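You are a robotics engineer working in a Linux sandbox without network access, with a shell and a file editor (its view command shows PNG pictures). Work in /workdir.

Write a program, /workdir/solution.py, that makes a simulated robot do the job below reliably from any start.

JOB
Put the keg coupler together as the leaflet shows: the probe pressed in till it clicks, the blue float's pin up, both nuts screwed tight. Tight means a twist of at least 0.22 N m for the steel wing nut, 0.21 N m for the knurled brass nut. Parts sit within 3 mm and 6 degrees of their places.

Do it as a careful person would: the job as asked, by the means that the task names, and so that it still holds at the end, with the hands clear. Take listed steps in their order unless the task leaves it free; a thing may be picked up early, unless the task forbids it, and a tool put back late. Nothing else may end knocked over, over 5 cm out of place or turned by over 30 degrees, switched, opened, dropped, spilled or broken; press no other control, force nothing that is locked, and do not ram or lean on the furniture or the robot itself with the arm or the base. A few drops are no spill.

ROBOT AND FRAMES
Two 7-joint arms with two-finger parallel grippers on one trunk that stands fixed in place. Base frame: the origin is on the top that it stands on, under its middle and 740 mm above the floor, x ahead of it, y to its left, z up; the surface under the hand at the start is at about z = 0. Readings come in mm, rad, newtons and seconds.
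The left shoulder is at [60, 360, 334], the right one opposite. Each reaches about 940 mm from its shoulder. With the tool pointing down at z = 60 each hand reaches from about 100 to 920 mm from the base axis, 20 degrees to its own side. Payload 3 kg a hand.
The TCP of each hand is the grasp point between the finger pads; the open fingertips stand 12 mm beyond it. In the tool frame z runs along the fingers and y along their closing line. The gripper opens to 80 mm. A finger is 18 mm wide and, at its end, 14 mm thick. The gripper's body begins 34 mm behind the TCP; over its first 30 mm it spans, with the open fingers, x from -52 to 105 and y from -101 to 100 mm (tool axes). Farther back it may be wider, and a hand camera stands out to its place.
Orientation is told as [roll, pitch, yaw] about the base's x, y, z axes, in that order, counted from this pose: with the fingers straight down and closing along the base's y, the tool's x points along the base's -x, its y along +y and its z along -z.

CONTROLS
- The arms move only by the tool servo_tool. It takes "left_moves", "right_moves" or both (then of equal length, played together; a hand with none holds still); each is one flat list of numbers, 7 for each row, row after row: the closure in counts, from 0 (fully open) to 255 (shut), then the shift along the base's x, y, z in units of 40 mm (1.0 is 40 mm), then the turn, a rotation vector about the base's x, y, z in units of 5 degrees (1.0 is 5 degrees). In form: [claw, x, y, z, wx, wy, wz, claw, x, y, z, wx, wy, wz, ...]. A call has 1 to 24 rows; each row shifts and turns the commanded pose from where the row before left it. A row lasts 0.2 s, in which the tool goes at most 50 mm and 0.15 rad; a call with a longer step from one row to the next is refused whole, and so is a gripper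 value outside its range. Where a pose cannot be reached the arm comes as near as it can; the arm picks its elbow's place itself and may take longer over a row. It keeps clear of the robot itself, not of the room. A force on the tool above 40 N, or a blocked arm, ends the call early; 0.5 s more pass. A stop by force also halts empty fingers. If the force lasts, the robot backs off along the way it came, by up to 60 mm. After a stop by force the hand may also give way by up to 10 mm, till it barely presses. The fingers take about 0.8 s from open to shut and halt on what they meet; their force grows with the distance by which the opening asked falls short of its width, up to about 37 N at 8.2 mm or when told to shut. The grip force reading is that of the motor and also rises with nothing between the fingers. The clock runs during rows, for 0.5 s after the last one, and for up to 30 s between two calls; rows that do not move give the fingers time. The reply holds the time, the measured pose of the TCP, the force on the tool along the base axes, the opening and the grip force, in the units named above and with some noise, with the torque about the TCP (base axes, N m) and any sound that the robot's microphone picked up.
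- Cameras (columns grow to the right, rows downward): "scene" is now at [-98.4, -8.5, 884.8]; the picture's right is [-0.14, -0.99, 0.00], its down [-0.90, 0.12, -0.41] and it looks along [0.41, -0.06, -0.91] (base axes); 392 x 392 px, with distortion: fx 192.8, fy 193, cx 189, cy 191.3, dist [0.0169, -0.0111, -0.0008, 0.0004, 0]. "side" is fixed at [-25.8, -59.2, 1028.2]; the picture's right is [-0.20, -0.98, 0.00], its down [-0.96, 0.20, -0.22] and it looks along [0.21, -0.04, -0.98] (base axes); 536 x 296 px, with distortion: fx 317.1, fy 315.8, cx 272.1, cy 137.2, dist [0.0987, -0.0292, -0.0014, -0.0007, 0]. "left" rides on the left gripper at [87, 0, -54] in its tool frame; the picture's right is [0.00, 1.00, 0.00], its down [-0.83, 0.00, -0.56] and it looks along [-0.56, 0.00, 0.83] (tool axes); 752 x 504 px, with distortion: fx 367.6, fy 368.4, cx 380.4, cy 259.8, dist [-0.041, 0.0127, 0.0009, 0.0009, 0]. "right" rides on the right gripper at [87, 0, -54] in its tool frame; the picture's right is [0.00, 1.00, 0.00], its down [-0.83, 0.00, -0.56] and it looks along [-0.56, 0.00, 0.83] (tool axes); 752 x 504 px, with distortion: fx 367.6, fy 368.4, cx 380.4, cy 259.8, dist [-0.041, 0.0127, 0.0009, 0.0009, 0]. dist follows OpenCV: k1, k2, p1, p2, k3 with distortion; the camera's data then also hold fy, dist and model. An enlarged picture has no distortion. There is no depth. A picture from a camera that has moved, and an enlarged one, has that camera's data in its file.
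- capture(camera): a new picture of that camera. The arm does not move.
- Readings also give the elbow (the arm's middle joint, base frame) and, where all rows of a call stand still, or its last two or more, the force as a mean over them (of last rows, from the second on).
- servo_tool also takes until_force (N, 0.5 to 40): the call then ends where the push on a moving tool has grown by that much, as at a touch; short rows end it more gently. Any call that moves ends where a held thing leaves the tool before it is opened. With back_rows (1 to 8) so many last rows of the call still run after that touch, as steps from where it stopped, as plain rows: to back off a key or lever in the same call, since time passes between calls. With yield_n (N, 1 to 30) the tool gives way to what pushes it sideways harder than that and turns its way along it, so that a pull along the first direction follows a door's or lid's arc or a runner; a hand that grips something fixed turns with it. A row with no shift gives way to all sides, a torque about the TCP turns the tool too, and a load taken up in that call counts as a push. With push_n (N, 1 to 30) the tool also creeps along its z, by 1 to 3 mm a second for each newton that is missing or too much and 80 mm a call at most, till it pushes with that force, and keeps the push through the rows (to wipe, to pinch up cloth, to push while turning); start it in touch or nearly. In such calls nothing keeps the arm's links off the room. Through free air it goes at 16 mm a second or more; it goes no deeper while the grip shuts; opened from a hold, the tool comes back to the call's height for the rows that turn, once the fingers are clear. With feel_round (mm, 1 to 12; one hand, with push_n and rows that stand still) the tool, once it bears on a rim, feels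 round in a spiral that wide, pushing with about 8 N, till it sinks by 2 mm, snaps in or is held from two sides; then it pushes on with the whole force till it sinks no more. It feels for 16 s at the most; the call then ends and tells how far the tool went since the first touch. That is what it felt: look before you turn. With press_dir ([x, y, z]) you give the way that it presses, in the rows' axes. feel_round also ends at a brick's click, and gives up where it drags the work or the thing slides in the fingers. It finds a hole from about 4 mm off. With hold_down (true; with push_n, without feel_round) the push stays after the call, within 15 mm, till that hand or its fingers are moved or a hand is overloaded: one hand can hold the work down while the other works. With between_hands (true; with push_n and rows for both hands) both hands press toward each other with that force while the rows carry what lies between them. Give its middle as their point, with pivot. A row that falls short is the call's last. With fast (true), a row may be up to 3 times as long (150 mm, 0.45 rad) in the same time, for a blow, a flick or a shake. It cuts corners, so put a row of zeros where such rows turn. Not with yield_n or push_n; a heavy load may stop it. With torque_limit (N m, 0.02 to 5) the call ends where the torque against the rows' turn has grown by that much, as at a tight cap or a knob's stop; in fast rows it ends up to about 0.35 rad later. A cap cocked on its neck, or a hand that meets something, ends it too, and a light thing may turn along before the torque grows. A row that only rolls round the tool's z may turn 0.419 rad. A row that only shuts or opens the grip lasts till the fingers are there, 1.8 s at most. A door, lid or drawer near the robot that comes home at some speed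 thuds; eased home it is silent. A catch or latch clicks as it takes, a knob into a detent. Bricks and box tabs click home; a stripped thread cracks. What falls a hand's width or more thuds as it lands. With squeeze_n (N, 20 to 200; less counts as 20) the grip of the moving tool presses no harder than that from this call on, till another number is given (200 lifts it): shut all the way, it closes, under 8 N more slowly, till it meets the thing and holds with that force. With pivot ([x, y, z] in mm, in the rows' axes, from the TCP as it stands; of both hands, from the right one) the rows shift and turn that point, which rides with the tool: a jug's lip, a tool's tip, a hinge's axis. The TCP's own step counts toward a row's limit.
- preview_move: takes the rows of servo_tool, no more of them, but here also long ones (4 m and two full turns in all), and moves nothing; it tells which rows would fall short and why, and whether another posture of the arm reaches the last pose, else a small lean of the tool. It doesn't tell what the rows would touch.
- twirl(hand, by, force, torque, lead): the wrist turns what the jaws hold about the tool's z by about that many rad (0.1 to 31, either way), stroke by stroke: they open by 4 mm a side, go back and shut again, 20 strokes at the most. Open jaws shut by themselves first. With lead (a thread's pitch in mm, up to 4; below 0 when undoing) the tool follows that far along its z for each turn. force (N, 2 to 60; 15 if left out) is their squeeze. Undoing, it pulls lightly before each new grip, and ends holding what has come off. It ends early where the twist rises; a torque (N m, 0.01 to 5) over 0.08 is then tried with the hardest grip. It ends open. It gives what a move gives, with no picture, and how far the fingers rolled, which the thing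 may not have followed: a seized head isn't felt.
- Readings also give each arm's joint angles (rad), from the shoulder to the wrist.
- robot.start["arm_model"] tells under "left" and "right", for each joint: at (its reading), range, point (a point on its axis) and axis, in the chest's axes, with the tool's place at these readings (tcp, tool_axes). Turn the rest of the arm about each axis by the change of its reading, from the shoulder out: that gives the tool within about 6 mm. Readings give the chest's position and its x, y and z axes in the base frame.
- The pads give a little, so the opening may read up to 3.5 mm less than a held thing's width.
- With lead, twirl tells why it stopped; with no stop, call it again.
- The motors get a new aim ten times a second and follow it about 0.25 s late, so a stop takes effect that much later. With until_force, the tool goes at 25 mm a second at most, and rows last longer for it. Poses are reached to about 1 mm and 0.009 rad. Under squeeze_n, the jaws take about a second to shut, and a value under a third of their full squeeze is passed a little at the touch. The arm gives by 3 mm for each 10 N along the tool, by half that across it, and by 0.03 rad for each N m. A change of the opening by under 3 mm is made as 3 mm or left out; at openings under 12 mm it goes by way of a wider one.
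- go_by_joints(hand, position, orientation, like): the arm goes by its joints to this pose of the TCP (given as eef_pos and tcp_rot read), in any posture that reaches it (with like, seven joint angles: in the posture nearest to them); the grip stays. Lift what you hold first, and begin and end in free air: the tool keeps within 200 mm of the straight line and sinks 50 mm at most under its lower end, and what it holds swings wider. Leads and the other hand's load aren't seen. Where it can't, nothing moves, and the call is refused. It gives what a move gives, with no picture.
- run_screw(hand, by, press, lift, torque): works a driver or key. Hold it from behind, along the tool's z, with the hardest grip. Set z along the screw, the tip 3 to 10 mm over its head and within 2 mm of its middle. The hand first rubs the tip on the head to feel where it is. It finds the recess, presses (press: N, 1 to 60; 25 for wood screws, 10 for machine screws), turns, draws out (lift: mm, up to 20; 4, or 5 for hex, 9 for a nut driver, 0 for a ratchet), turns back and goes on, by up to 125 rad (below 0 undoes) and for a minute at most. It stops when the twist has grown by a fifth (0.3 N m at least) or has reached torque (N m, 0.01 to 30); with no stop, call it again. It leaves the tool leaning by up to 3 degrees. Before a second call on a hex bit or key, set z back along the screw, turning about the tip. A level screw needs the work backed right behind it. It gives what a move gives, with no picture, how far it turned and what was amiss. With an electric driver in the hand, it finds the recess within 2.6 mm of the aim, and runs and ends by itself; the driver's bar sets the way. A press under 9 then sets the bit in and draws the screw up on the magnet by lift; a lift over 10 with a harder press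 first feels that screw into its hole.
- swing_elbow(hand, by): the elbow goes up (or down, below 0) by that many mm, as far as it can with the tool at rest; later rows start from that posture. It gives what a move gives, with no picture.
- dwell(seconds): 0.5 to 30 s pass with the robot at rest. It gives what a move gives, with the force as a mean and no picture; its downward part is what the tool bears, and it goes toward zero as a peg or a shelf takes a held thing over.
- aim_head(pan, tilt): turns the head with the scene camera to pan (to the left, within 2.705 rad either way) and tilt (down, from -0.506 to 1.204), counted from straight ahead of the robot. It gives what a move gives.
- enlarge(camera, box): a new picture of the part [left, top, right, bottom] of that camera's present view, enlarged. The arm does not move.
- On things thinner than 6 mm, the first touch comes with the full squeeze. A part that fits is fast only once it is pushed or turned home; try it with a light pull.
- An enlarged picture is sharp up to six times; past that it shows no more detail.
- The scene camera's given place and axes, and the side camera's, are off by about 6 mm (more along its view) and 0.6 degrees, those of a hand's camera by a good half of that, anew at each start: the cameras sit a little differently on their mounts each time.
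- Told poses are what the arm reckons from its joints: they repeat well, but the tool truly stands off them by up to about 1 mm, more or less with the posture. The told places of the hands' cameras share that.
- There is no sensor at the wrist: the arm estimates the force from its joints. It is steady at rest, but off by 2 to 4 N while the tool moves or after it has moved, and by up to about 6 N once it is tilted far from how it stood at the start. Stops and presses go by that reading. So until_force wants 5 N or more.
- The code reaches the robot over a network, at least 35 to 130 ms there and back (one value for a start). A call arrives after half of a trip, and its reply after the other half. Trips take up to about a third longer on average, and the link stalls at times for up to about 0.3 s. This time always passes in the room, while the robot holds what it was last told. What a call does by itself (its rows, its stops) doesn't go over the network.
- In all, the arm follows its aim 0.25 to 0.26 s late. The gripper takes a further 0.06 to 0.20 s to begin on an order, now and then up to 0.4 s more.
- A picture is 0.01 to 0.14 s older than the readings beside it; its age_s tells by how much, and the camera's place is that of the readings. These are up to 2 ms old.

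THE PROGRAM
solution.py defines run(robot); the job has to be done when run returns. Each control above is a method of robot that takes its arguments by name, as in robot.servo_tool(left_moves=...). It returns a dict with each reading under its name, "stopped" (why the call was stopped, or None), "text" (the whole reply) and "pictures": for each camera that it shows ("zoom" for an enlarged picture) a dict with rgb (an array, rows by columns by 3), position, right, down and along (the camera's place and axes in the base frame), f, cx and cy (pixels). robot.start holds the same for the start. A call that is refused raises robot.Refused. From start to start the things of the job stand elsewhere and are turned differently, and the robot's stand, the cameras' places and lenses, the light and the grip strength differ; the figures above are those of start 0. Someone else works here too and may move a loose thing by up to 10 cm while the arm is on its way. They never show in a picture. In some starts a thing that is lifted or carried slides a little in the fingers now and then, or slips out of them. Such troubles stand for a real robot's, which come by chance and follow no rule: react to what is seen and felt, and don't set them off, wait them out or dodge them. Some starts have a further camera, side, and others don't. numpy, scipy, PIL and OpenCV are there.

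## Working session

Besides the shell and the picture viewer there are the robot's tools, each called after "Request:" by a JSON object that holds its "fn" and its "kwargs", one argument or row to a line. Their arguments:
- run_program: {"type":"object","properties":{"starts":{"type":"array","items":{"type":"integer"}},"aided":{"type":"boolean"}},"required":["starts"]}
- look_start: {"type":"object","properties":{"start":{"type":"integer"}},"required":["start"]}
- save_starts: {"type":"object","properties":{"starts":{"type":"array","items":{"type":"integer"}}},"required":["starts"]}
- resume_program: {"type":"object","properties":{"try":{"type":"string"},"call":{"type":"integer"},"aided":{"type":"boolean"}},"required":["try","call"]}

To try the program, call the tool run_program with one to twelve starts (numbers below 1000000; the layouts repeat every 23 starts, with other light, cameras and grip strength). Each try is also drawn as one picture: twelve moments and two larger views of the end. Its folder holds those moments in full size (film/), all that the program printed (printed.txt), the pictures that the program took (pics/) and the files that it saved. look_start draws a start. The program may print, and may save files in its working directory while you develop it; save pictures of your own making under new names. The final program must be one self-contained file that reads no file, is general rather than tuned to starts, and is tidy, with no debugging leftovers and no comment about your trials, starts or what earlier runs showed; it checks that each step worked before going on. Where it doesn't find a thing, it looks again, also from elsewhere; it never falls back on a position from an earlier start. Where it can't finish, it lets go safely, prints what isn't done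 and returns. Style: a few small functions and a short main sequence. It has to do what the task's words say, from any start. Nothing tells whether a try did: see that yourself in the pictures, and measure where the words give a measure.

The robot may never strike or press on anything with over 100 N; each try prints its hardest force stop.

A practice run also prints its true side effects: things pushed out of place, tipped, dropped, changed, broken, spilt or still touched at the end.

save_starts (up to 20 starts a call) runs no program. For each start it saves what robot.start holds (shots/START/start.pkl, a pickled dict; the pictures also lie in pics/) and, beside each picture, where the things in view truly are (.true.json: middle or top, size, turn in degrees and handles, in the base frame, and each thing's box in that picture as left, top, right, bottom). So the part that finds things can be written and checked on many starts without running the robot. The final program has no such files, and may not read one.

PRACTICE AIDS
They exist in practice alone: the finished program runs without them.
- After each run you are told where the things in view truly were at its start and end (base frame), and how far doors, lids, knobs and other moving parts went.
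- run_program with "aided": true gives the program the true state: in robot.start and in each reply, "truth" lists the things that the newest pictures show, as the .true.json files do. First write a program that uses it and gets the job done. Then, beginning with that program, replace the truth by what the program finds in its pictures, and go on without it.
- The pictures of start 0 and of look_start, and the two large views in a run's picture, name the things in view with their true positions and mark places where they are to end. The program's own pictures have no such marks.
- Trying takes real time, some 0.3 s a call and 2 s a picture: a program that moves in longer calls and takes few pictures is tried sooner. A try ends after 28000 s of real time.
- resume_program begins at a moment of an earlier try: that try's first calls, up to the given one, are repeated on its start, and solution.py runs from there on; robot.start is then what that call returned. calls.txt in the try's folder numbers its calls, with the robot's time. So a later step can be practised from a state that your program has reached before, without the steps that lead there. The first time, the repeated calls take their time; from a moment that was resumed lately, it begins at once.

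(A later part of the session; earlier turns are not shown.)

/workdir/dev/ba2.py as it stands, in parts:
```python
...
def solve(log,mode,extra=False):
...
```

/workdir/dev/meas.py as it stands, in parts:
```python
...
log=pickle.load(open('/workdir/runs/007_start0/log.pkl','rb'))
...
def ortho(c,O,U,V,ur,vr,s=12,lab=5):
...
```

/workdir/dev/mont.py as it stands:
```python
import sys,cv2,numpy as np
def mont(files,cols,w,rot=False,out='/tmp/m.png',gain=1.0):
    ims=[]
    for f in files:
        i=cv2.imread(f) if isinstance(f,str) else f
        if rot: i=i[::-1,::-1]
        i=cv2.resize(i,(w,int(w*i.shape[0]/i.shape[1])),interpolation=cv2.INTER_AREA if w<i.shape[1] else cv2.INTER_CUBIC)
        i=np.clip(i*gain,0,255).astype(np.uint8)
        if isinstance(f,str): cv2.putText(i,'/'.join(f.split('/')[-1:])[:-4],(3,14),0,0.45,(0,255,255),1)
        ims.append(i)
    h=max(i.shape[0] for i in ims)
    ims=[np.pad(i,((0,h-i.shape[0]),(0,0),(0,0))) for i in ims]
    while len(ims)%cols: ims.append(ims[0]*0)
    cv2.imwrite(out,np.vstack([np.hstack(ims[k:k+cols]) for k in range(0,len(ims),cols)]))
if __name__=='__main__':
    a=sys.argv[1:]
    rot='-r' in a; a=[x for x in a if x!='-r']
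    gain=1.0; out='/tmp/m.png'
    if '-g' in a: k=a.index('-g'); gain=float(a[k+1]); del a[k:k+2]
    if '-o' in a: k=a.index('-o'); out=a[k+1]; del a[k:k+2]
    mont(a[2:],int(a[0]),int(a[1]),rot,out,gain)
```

View /tmp/m1.png

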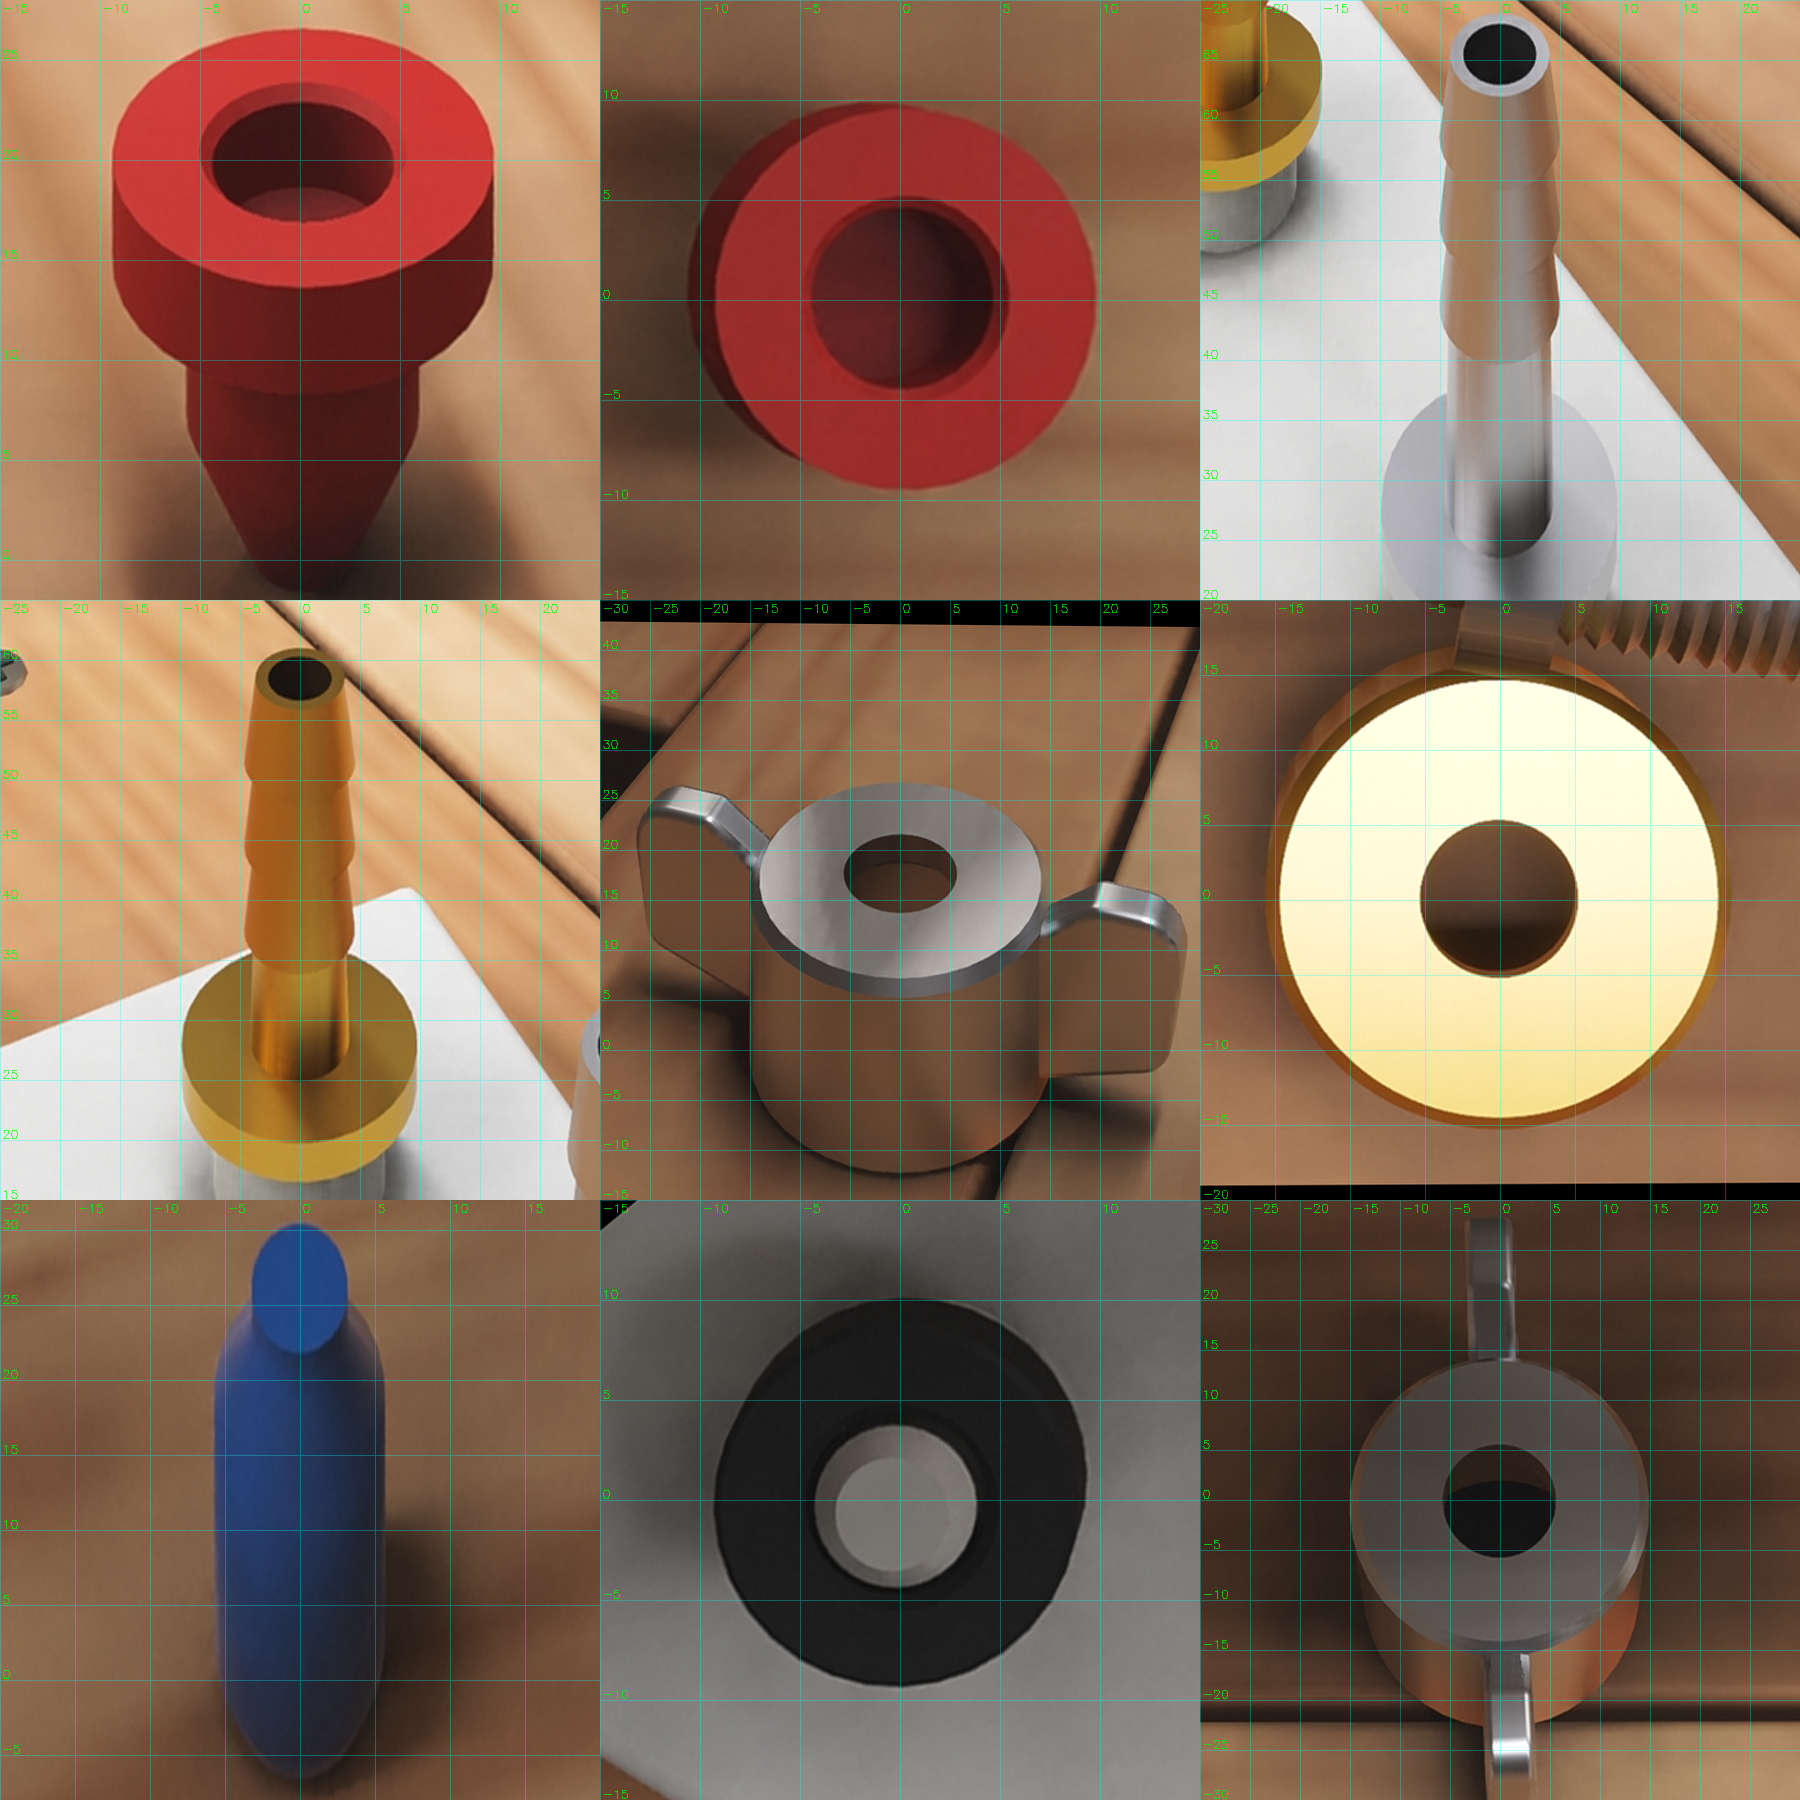

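View /tmp/m2.png

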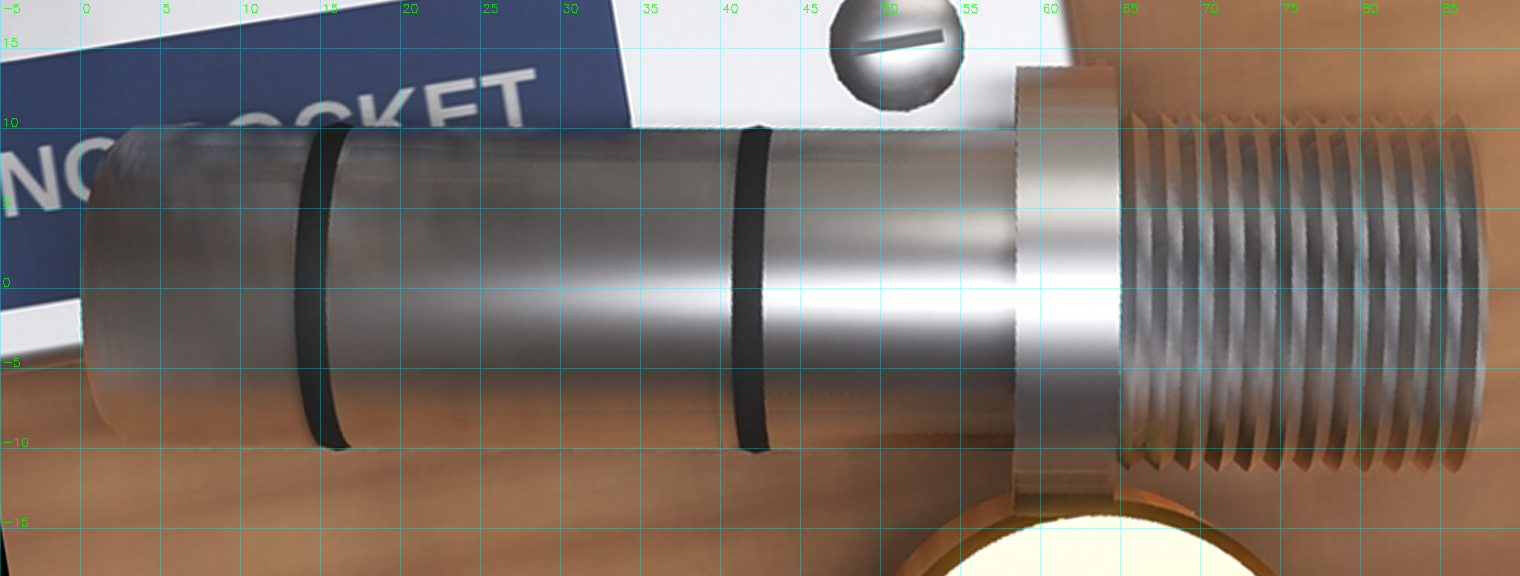

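```bash
cd /workdir; cat > dev/meas3.py <<'EOF'
from meas import *
l6=pickle.load(open('/workdir/runs/006_start0/log.pkl','rb'))
ims=[ortho(l6[10],[330,60,250],[1,0,0],[0,0,1],(-130,90),(-30,190),3,20),ortho(l6[14],[330,60,250],[1,0,0],[0,0,1],(-110,110),(-30,190),3,20),
 ortho(l6[11],[330,60,250],[1,0,0],[0,0,1],(-55,55),(-40,70),6,10),ortho(l6[15],[330,60,250],[1,0,0],[0,0,1],(-70,70),(-50,90),5,10),
 ortho(l6[10],[0,0,0],[0,-1,0],[1,0,0],(-700,100),(-100,700),0.825,100)]
st=pickle.load(open('/workdir/shots/0/start.pkl','rb'))
ims.append(ortho(st['pictures']['left'],[0,0,0],[0,-1,0],[1,0,0],(-650,150),(200,1000),0.825,50))
mont(ims,3,660,out='/tmp/m1.png')
ims=[]
for s in (18,19,6,8,16,17):
    st=pickle.load(open(f'/workdir/shots/{s}/start.pkl','rb'))
    ims.append(ortho(st['pictures']['side'],[0,0,0],[1,0,0],[0,0,1],(-300,200),(-50,950),0.6,100))
mont(ims,6,300,out='/tmp/m2.png')
EOF
cd dev; python3 meas3.py
```

```text
(no output)
```

View /tmp/m1.png

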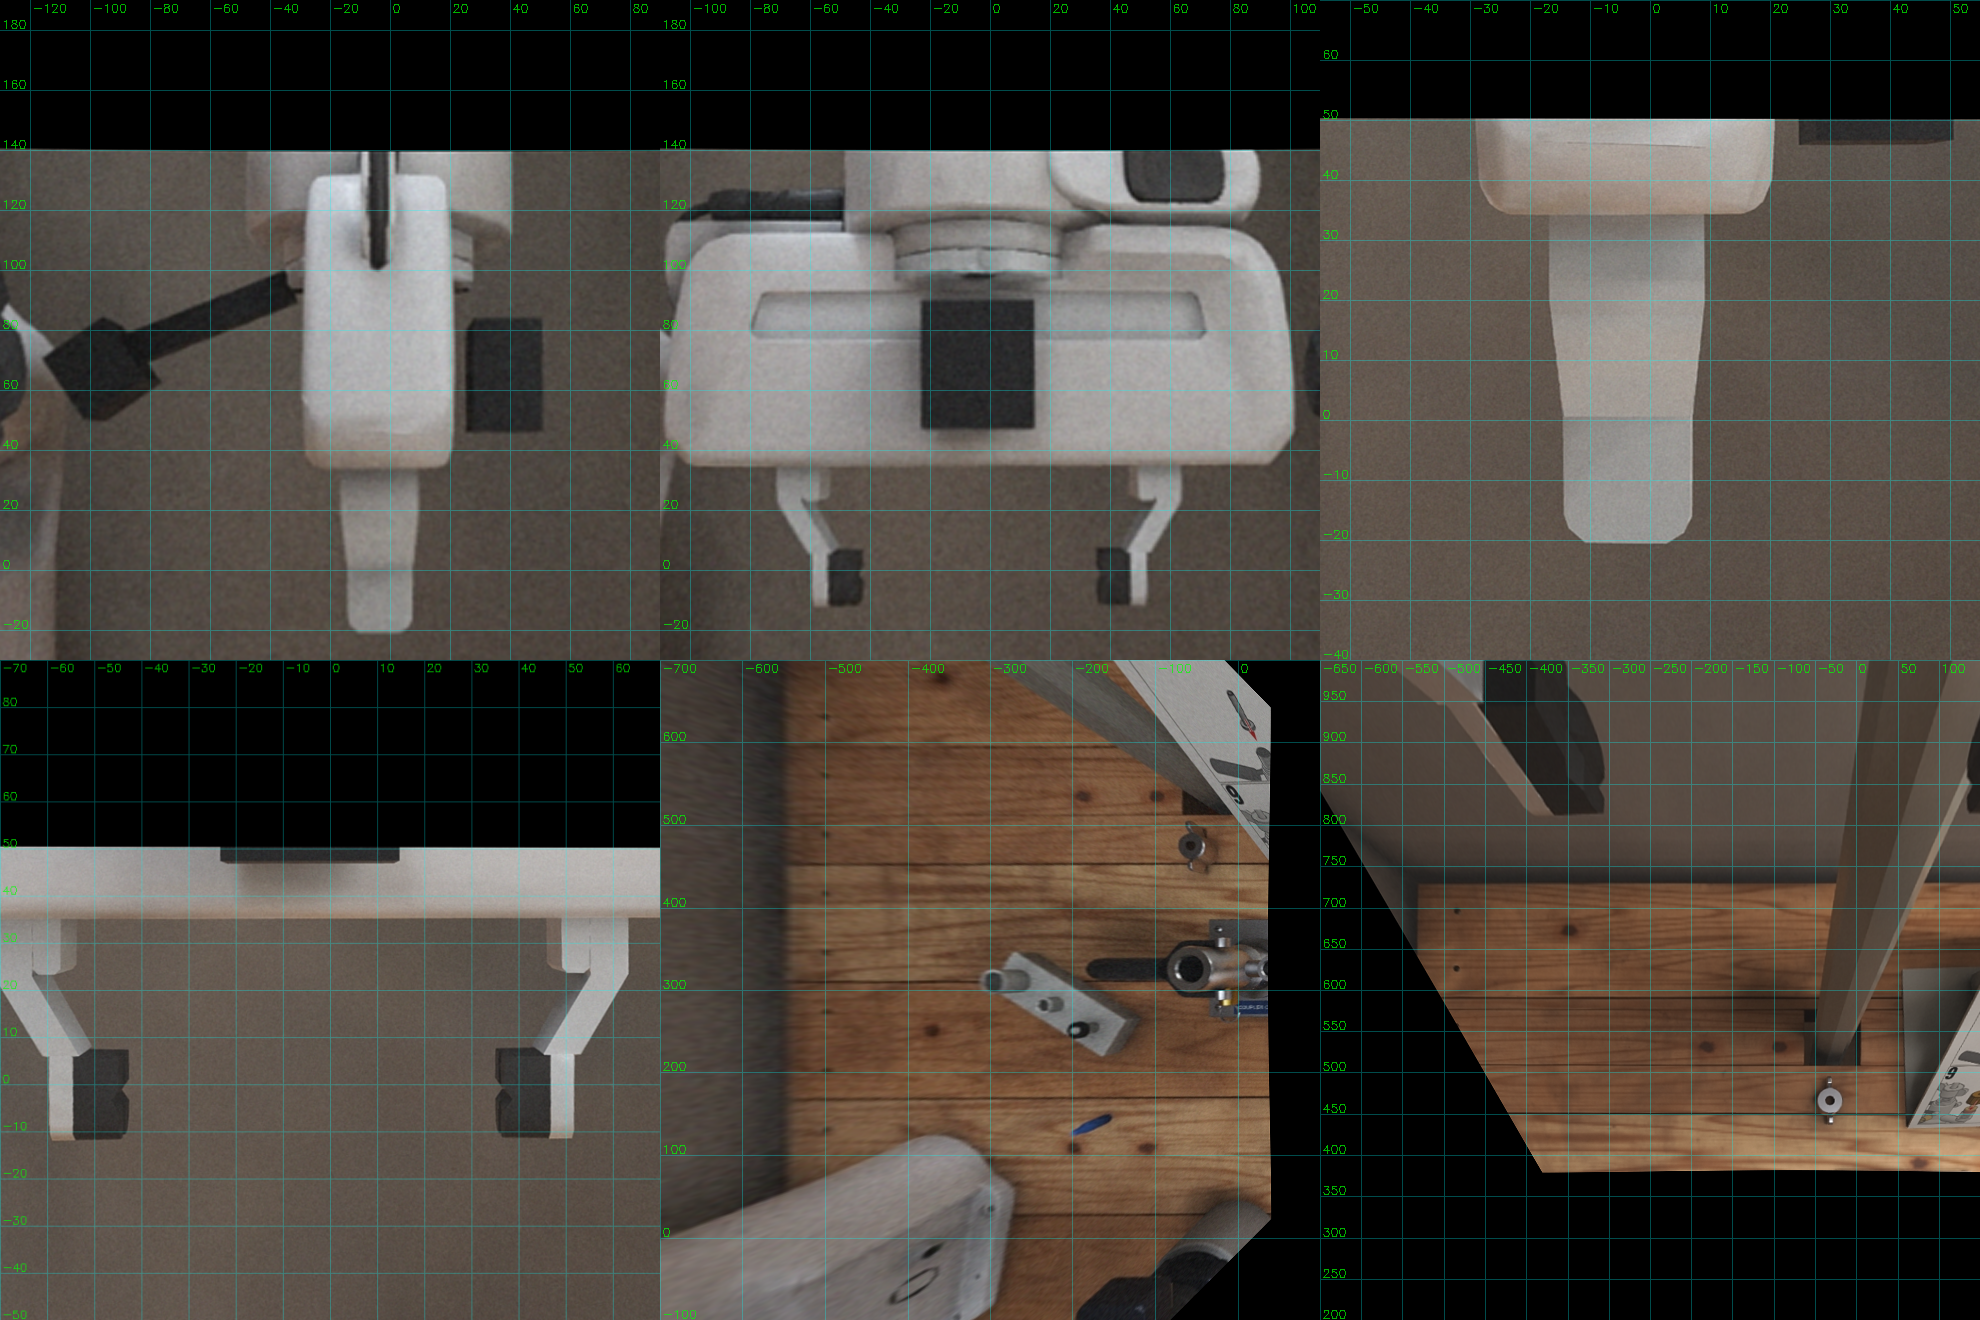

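View /tmp/m2.png

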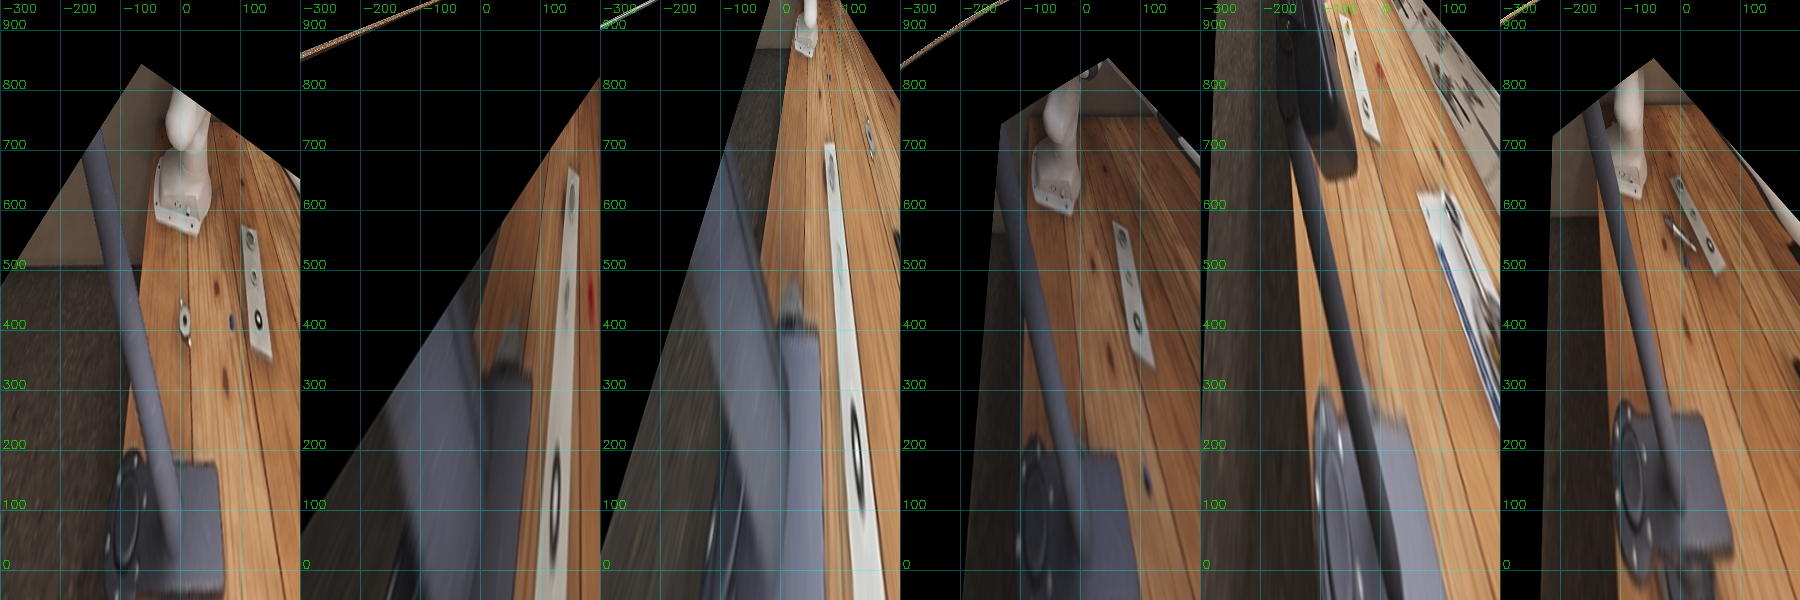

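```bash
cd /workdir; cat > dev/p1.py <<'EOF'
"""Assembles the keg coupler as its leaflet shows.

The hand cameras are calibrated on the table's grain and the fingers, every part is found by
fitting its outline to pictures, and every move is checked against a model of the surroundings.
Lengths are in mm. A pose is a 4 x 4 matrix; a part's own z runs from its foot to its top.
"""
import cv2
import numpy as np
from scipy.ndimage import map_coordinates
from scipy.optimize import least_squares
from scipy.spatial.transform import Rotation

UP = np.array([0.0, 0.0, 1.0])
RANDOM = np.random.default_rng(0)


class Trouble(Exception):
    """A step did not go as planned."""


# ---------------------------------------------------------------- geometry

def unit(v):
    return v / (np.linalg.norm(v, axis=-1, keepdims=True) + 1e-12)


def pose(position=(0, 0, 0), rotation=np.eye(3)):
    T = np.eye(4)
    T[:3, :3], T[:3, 3] = rotation, position
    return T


def turn(axis, degrees):
    return Rotation.from_rotvec(np.radians(degrees) * unit(np.asarray(axis, float))).as_matrix()


def apply(T, points):
    return np.asarray(points, float) @ T[:3, :3].T + T[:3, 3]


def shifted(T, shift):
    return pose(T[:3, 3] + shift, T[:3, :3])


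def pointing(yaw, pitch=0.0):
    """Tool orientation: fingers down, pitched about their closing line, turned about the vertical."""
    return turn(UP, yaw) @ turn([0, 1, 0], pitch) @ np.diag([-1.0, 1.0, -1.0])


def column(a, b, radius, step=15):
    """Balls (x, y, z, radius) along a line."""
    count = int(np.linalg.norm(np.subtract(b, a)) / step) + 2
    return np.c_[np.linspace(a, b, count), np.full(count, radius)]

EOF
cat > dev/p3.py <<'EOF'

# ---------------------------------------------------------------- arms

CAMERA_MOUNT = pose([87, 0, -54], np.array([[0, 1, 0], [-0.8267, 0, -0.5626], [-0.5626, 0, 0.8267]]).T)
HAND_BOXES = np.array([                       # low and high corners in the tool frame
    [[-21, -103, -135], [21, 103, -34]],      # body
    [[-52, -17, -85], [-21, 17, -45]],        # box on its back
    [[70, -16, -84], [108, 16, -47]],         # camera
    [[21, -6, -100], [70, 6, -72]],           # camera arm
    [[-45, -45, -290], [45, 45, -98]],        # wrist
    [[-25, -92, -175], [25, 92, -135]]], float)
FINGER_BOXES = np.array([[[-9, -1, -12], [9, 16, 9.5]], [[-6.5, -1, 9], [6.5, 16, 12]],
                         [[-11, 4, -34], [11, 27, -12]]], float)
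MAST = np.vstack([column([0, 0, 70], [-170, 0, 850], 25, 25), column([-70, 0, 20], [0, 0, 20], 60, 35),
                  *[column([-30, y, 75], [58, y, 75], 22) for y in (-12, 12)]])
SIDE_WALL, BACK_WALL = 520, 700


def hand_boxes(width):
    finger = FINGER_BOXES + [0, width / 2, 0]
    return np.concatenate([finger, np.sort(finger * [1, -1, 1], axis=1), HAND_BOXES])


def hand_gaps(tools, width, balls):
    """Least gap between the hand at each of these tool poses and the balls or the table."""
    boxes = hand_boxes(width)
    middle, half = boxes.mean(1), np.ptp(boxes, axis=1) / 2
    gaps = []
    for T in tools:
        local = (balls[:, :3] - T[:3, 3]) @ T[:3, :3]
        near = np.linalg.norm(local + [0, 0, 130], axis=1) - balls[:, 3] < 240
        outside = np.maximum(np.abs(local[near, None] - middle) - half, 0)
        gap = np.linalg.norm(outside, axis=2) - balls[near, 3:]
        table = T[2, 3] + middle @ T[2, :3] - half @ np.abs(T[2, :3])
        wall = SIDE_WALL - T[1, 3] - middle @ T[1, :3] - half @ np.abs(T[1, :3])
        gaps.append(min(gap.min(initial=60), wall.min(), table[6:].min(), 4 * table[:6].min() + 4))
    return np.array(gaps)


class Chain:
    """Kinematics of one arm, for many postures at once."""

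    def __init__(self, model, chest):
        self.rest, self.axes = np.array(model["at"]), unit(np.array(model["axis"]))
        self.points = np.array(model["point"]) + chest
        self.low, self.high = (np.array(model["range"]) + [0.1, -0.1]).T
        axes = Rotation.from_matrix(np.array(model["tool_axes"]).T).as_matrix()
        self.tool = pose(np.array(model["tcp"]) + chest, axes)

    def forward(self, q):
        """Tool poses, and the joints' places and axes."""
        T, points, axes = np.tile(np.eye(4), (len(q), 1, 1)), [], []
        for point, axis, angle in zip(self.points, self.axes, (q - self.rest).T):
            points.append(T[:, :3, :3] @ point + T[:, :3, 3])
            axes.append(T[:, :3, :3] @ axis)
            T[:, :3, :3] = T[:, :3, :3] @ Rotation.from_rotvec(np.outer(angle, axis)).as_matrix()
            T[:, :3, 3] = points[-1] - T[:, :3, :3] @ point
        return T @ self.tool, np.stack(points, 1), np.stack(axes, 1)

    def inverse(self, tools, q, steps=30):
        """Postures near q for these tool poses, and whether they reach them."""
        for _ in range(steps):
            T, points, axes = self.forward(q)
            spin = Rotation.from_matrix(tools[:, :3, :3] @ T[:, :3, :3].transpose(0, 2, 1)).as_rotvec()
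            error = np.c_[(tools - T)[:, :3, 3] / 300, spin]
            J = np.concatenate([np.cross(axes, T[:, None, :3, 3] - points) / 300, axes], 2)
            J *= np.where((q <= self.low) | (q >= self.high), 0.3, 1.0)[..., None]
            step = (J @ np.linalg.solve(J.transpose(0, 2, 1) @ J + 0.002 * np.eye(6), error[..., None]))[..., 0]
            q = np.clip(q + step / np.maximum(1, 2 * np.abs(step).max(1, keepdims=True)), self.low, self.high)
        return q, np.linalg.norm(error, axis=1) < 0.004

    def links(self, q):
        """Balls that cover the arm from the shoulder to the wrist."""
        _, points, axes = self.forward(q)
        shoulder, upper, elbow, wrist, hand = (points[:, j] for j in (1, 2, 3, 5, 6))
        balls = [(shoulder + (upper - shoulder) * t, 72) for t in (0.6, 1.0)]
        balls += [(elbow + axes[:, 3] * s, 65) for s in (-50, 50)]
        balls += [(elbow + (wrist - elbow) * t, 70) for t in (0.25, 0.5)]
        balls += [(elbow + (wrist - elbow) * t + axes[:, 5] * s, 52) for t in (0.75, 1.0) for s in (-65, 0, 65)]
        balls += [(hand, 50)]
        return np.stack([np.c_[centre, np.full(len(q), radius)] for centre, radius in balls], 1)

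    def link_gaps(self, q, balls):
        links = self.links(q)
        gaps = [(np.linalg.norm(arm[:, None, :3] - balls[:, :3], axis=2) - arm[:, 3:] - balls[:, 3]).min()
                for arm in links]
        walls = np.minimum([BACK_WALL, SIDE_WALL] - links[..., :2], links[..., 2:3]) - links[..., 3:]
        return np.minimum(gaps, walls.min((1, 2)))


class Hand:
    """One arm with its gripper and camera."""

    def __init__(self, robot, name):
        self.robot, self.name, self.side = robot, name, 1 if name == "left" else -1
        self.chain = Chain(robot.start["arm_model"][name], np.array(robot.start["chest position"]))
        self.foot = column([60, 360 * self.side, 0], [60, 360 * self.side, 330], 75, 55)
        self.camera_error, self.opening = np.eye(4), 80
        self.read(robot.start)

    def read(self, reply):
        angles = Rotation.from_euler("xyz", reply[self.name + "_tcp_rot"]).as_matrix()
        self.tool = pose(reply[self.name + "_eef_pos"], angles @ pointing(0))
        self.q = np.array(reply[self.name + "_joint angles"])
        self.width, self.force = reply[self.name + "_width"], np.array(reply[self.name + "_wrist_force"])
        self.reply = reply
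        return reply

    def body(self):
        """The whole arm as balls, for the other arm to keep clear of."""
        hand = apply(self.tool, [[0, y, z] for y in (-70, 0, 70) for z in (-20, -90)] + [[80, 0, -65]])
        return np.vstack([self.foot, self.chain.links(self.q[None])[0], np.c_[hand, np.full(len(hand), 55)]])

    def servo(self, target=None, step=30, rests=0, **options):
        """Straight move of the tool, in rows of at most step mm, followed by rows that stand still."""
        claw, rows = 255 * (1 - self.opening / 80), []
        if target is not None:
            shift = target[:3, 3] - self.tool[:3, 3]
            spin = Rotation.from_matrix(target[:3, :3] @ self.tool[:3, :3].T).as_rotvec(degrees=True)
            count = int(min(24 - rests, 1 + max(np.linalg.norm(shift) / step, np.linalg.norm(spin) / 7)))
            rows = [claw, *shift / 40 / count, *spin / 5 / count] * count
        rows += [claw, 0, 0, 0, 0, 0, 0] * rests
        return self.read(self.robot.servo_tool(**{self.name + "_moves": [float(v) for v in rows]}, **options))

    def postures(self, tools, balls):
        """For each tool pose the best posture and its cost, which is infinite where there is none."""
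        seeds = [[self.side * a, b, self.side * c, 2.3, 0, 1.0, d] for a, b, c in
                 ((0.5, 0.2, 0), (0, 0.2, 0.7), (1.1, 0.2, -0.6), (0, -0.5, 0.8), (0.9, -0.6, 0), (0.3, -0.9, 1.2))
                 for d in (-2.2, 0.6)]
        seeds = np.array(seeds) * [self.side, 1, self.side, 1, 1, 1, 1]
        q, reached = self.chain.inverse(np.repeat(tools, len(seeds), 0), np.tile(seeds, (len(tools), 1)))
        room = np.minimum(q - self.chain.low, self.chain.high - q)
        cost = np.maximum(0.4 - room, 0).sum(1) * 3 + (q[:, [2, 4]] ** 2).sum(1) * 0.3
        gaps = np.full(len(q), -1.0)
        if reached.any():
            gaps[reached] = self.chain.link_gaps(q[reached], balls)
        cost = np.where(gaps > 0, cost + np.maximum(40 - gaps, 0) / 20, np.inf).reshape(len(tools), -1)
        return q.reshape(len(tools), -1, 7)[np.arange(len(tools)), cost.argmin(1)], cost.min(1)

    def route(self, goal, balls):
        """Postures that lead to the goal through free air, with one detour point where needed."""
        def gap(a, b):
            q = np.linspace(a, b, 4 + int(np.abs(b - a).max() * 12))
            tools = self.chain.forward(q)[0]
            gaps = np.minimum(hand_gaps(tools, 80, np.vstack([balls, self.foot])), self.chain.link_gaps(q, balls))
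            return gaps, tools[:, 2, 3]

        def free(a, b):
            gaps, heights = gap(a, b)
            return gaps.min() >= needed and heights.min() >= lowest

        ends = [gap(q, q) for q in (self.q, goal)]
        needed = min(25, *(gaps[0] - 3 for gaps, _ in ends))
        lowest = min(heights[0] - 15 for _, heights in ends)
        if free(self.q, goal):
            return [goal]
        detours = RANDOM.normal(size=(150, 7)) * np.linspace(0.15, 0.8, 150)[:, None]
        for via in np.clip((self.q + goal) / 2 + detours, self.chain.low, self.chain.high):
            if free(via, via) and free(self.q, via) and free(via, goal):
                return [via, goal]
        raise Trouble("no free way for the %s arm" % self.name)

    def travel(self, target, goal, balls):
        """Goes by the joints to a tool pose in the given posture."""
        stops = [self.q]
        for q in self.route(goal, balls):
            stops += list(np.linspace(stops[-1], q, 2 + int(np.abs(q - stops[-1])[:6].max() / 0.9))[1:])
        tools = [*self.chain.forward(np.array(stops))[0][1:-1], target]
        for q, T in zip(stops[1:], tools):
            angles = Rotation.from_matrix(T[:3, :3] @ pointing(0).T).as_euler("xyz")
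            try:
                self.read(self.robot.go_by_joints(hand=self.name, position=T[:3, 3].tolist(),
                                                  orientation=angles.tolist(), like=q.tolist()))
            except self.robot.Refused as refusal:
                raise Trouble("the %s arm cannot go there: %s" % (self.name, refusal))
            if self.reply["stopped"]:
                raise Trouble(self.reply["stopped"])
EOF
cat > dev/t1.py <<'EOF'
import pickle,time,numpy as np
exec(open('/workdir/dev/p1.py').read()+open('/workdir/dev/p3.py').read())
np.set_printoptions(precision=2,suppress=True,linewidth=200)
class R: start=pickle.load(open('/workdir/shots/0/start.pkl','rb'))
L,Rt=Hand(R,'left'),Hand(R,'right')
log=pickle.load(open('/workdir/runs/007_start0/log.pkl','rb'))
for c in log[:43:4]:
    s=c['state']; T=L.chain.forward(np.array([s['left_joint angles']]))[0][0]; print(T[:3,3]-s['left_eef_pos'], L.chain.link_gaps(np.array([s['left_joint angles']]),MAST))
def looking(P,yaw,pitch,d):
    C=pose(rotation=pointing(yaw,pitch))@CAMERA_MOUNT
    return pose(np.array(P)-C[:3,2]*d-C[:3,3],pointing(yaw,pitch))
far=np.vstack([MAST,column([540,30,0],[540,30,900],40,30)]+[column([445,y,0],[541,y,265],20,30) for y in range(-480,-20,30)])
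for h in (L,Rt):
    s=h.side
    T=np.array([looking([280,60*s,0],0,34,430),looking([310,-40*s,0],-180*s,34,430),looking([300,-60*s,0],-90*s,0,380),looking([330,100*s,0],20*s,8,350),pose([330,360*s,480],pointing(-60*s))])
    t=time.time(); q,c=h.postures(T,far); print(time.time()-t,T[:,:3,3],q,c,hand_gaps(T,80,far))
EOF
OMP_NUM_THREADS=1 python3 dev/t1.py
```

```text
[-0.44  0.54 -0.98] [2.03]
[-0.62 -0.87  0.14] [-2.69]
[-0.64 -0.32  0.22] [84.73]
[-0.73  0.09 -0.29] [41.94]
[-0.73  0.09 -0.29] [41.94]
[-0.66  0.39 -0.72] [39.17]
[-0.74 -0.65 -0.39] [105.09]
[ 0.17 -0.2  -0.34] [105.9]
[-0.3  -0.17 -0.  ] [101.9]
[0.18 0.08 0.17] [-65.75]
[ 0.05 -0.43 -0.05] [-73.35]
0.04493260383605957 [[320.15  60.   336.57]
 [269.85 -40.   336.57]
 [300.    66.79 260.15]
 [258.5   73.98 248.35]
 [330.   360.   480.  ]] [[ 0.66 -0.17  0.01  2.24  0.36  1.56  0.58]
 [ 0.19 -0.71  1.01  2.57  0.08  0.73 -2.04]
 [ 0.24 -0.52  0.66  2.69  0.39  0.92 -0.99]
 [ 0.23 -0.6   0.69  2.75  0.59  1.03  0.82]
 [-0.06 -0.91  0.04  2.45  0.03  1.6  -1.09]] [0.04 0.42 0.63 0.88 0.  ] [-19.62  60.    60.    60.    58.47]
0.03936481475830078 [[ 320.15  -60.    336.57]
 [ 269.85   40.    336.57]
 [ 300.    -66.79  260.15]
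 [ 258.5   -73.98  248.35]
 [ 330.   -360.    480.  ]] [[ 0.67 -0.17  0.01  2.24  0.36  1.56  0.58]
 [ 1.34 -0.37 -0.08  2.52 -0.76  0.94 -1.43]
 [ 0.77 -0.42  0.12  2.7   0.06  0.86 -0.74]
 [ 0.83 -0.48  0.09  2.78  0.22  0.9   1.11]
 [-0.06 -0.91  0.04  2.45  0.03  1.6  -1.09]] [0.04 0.18 0.5  0.73 0.  ] [ 9.4 60.  60.  60.  60. ]
```

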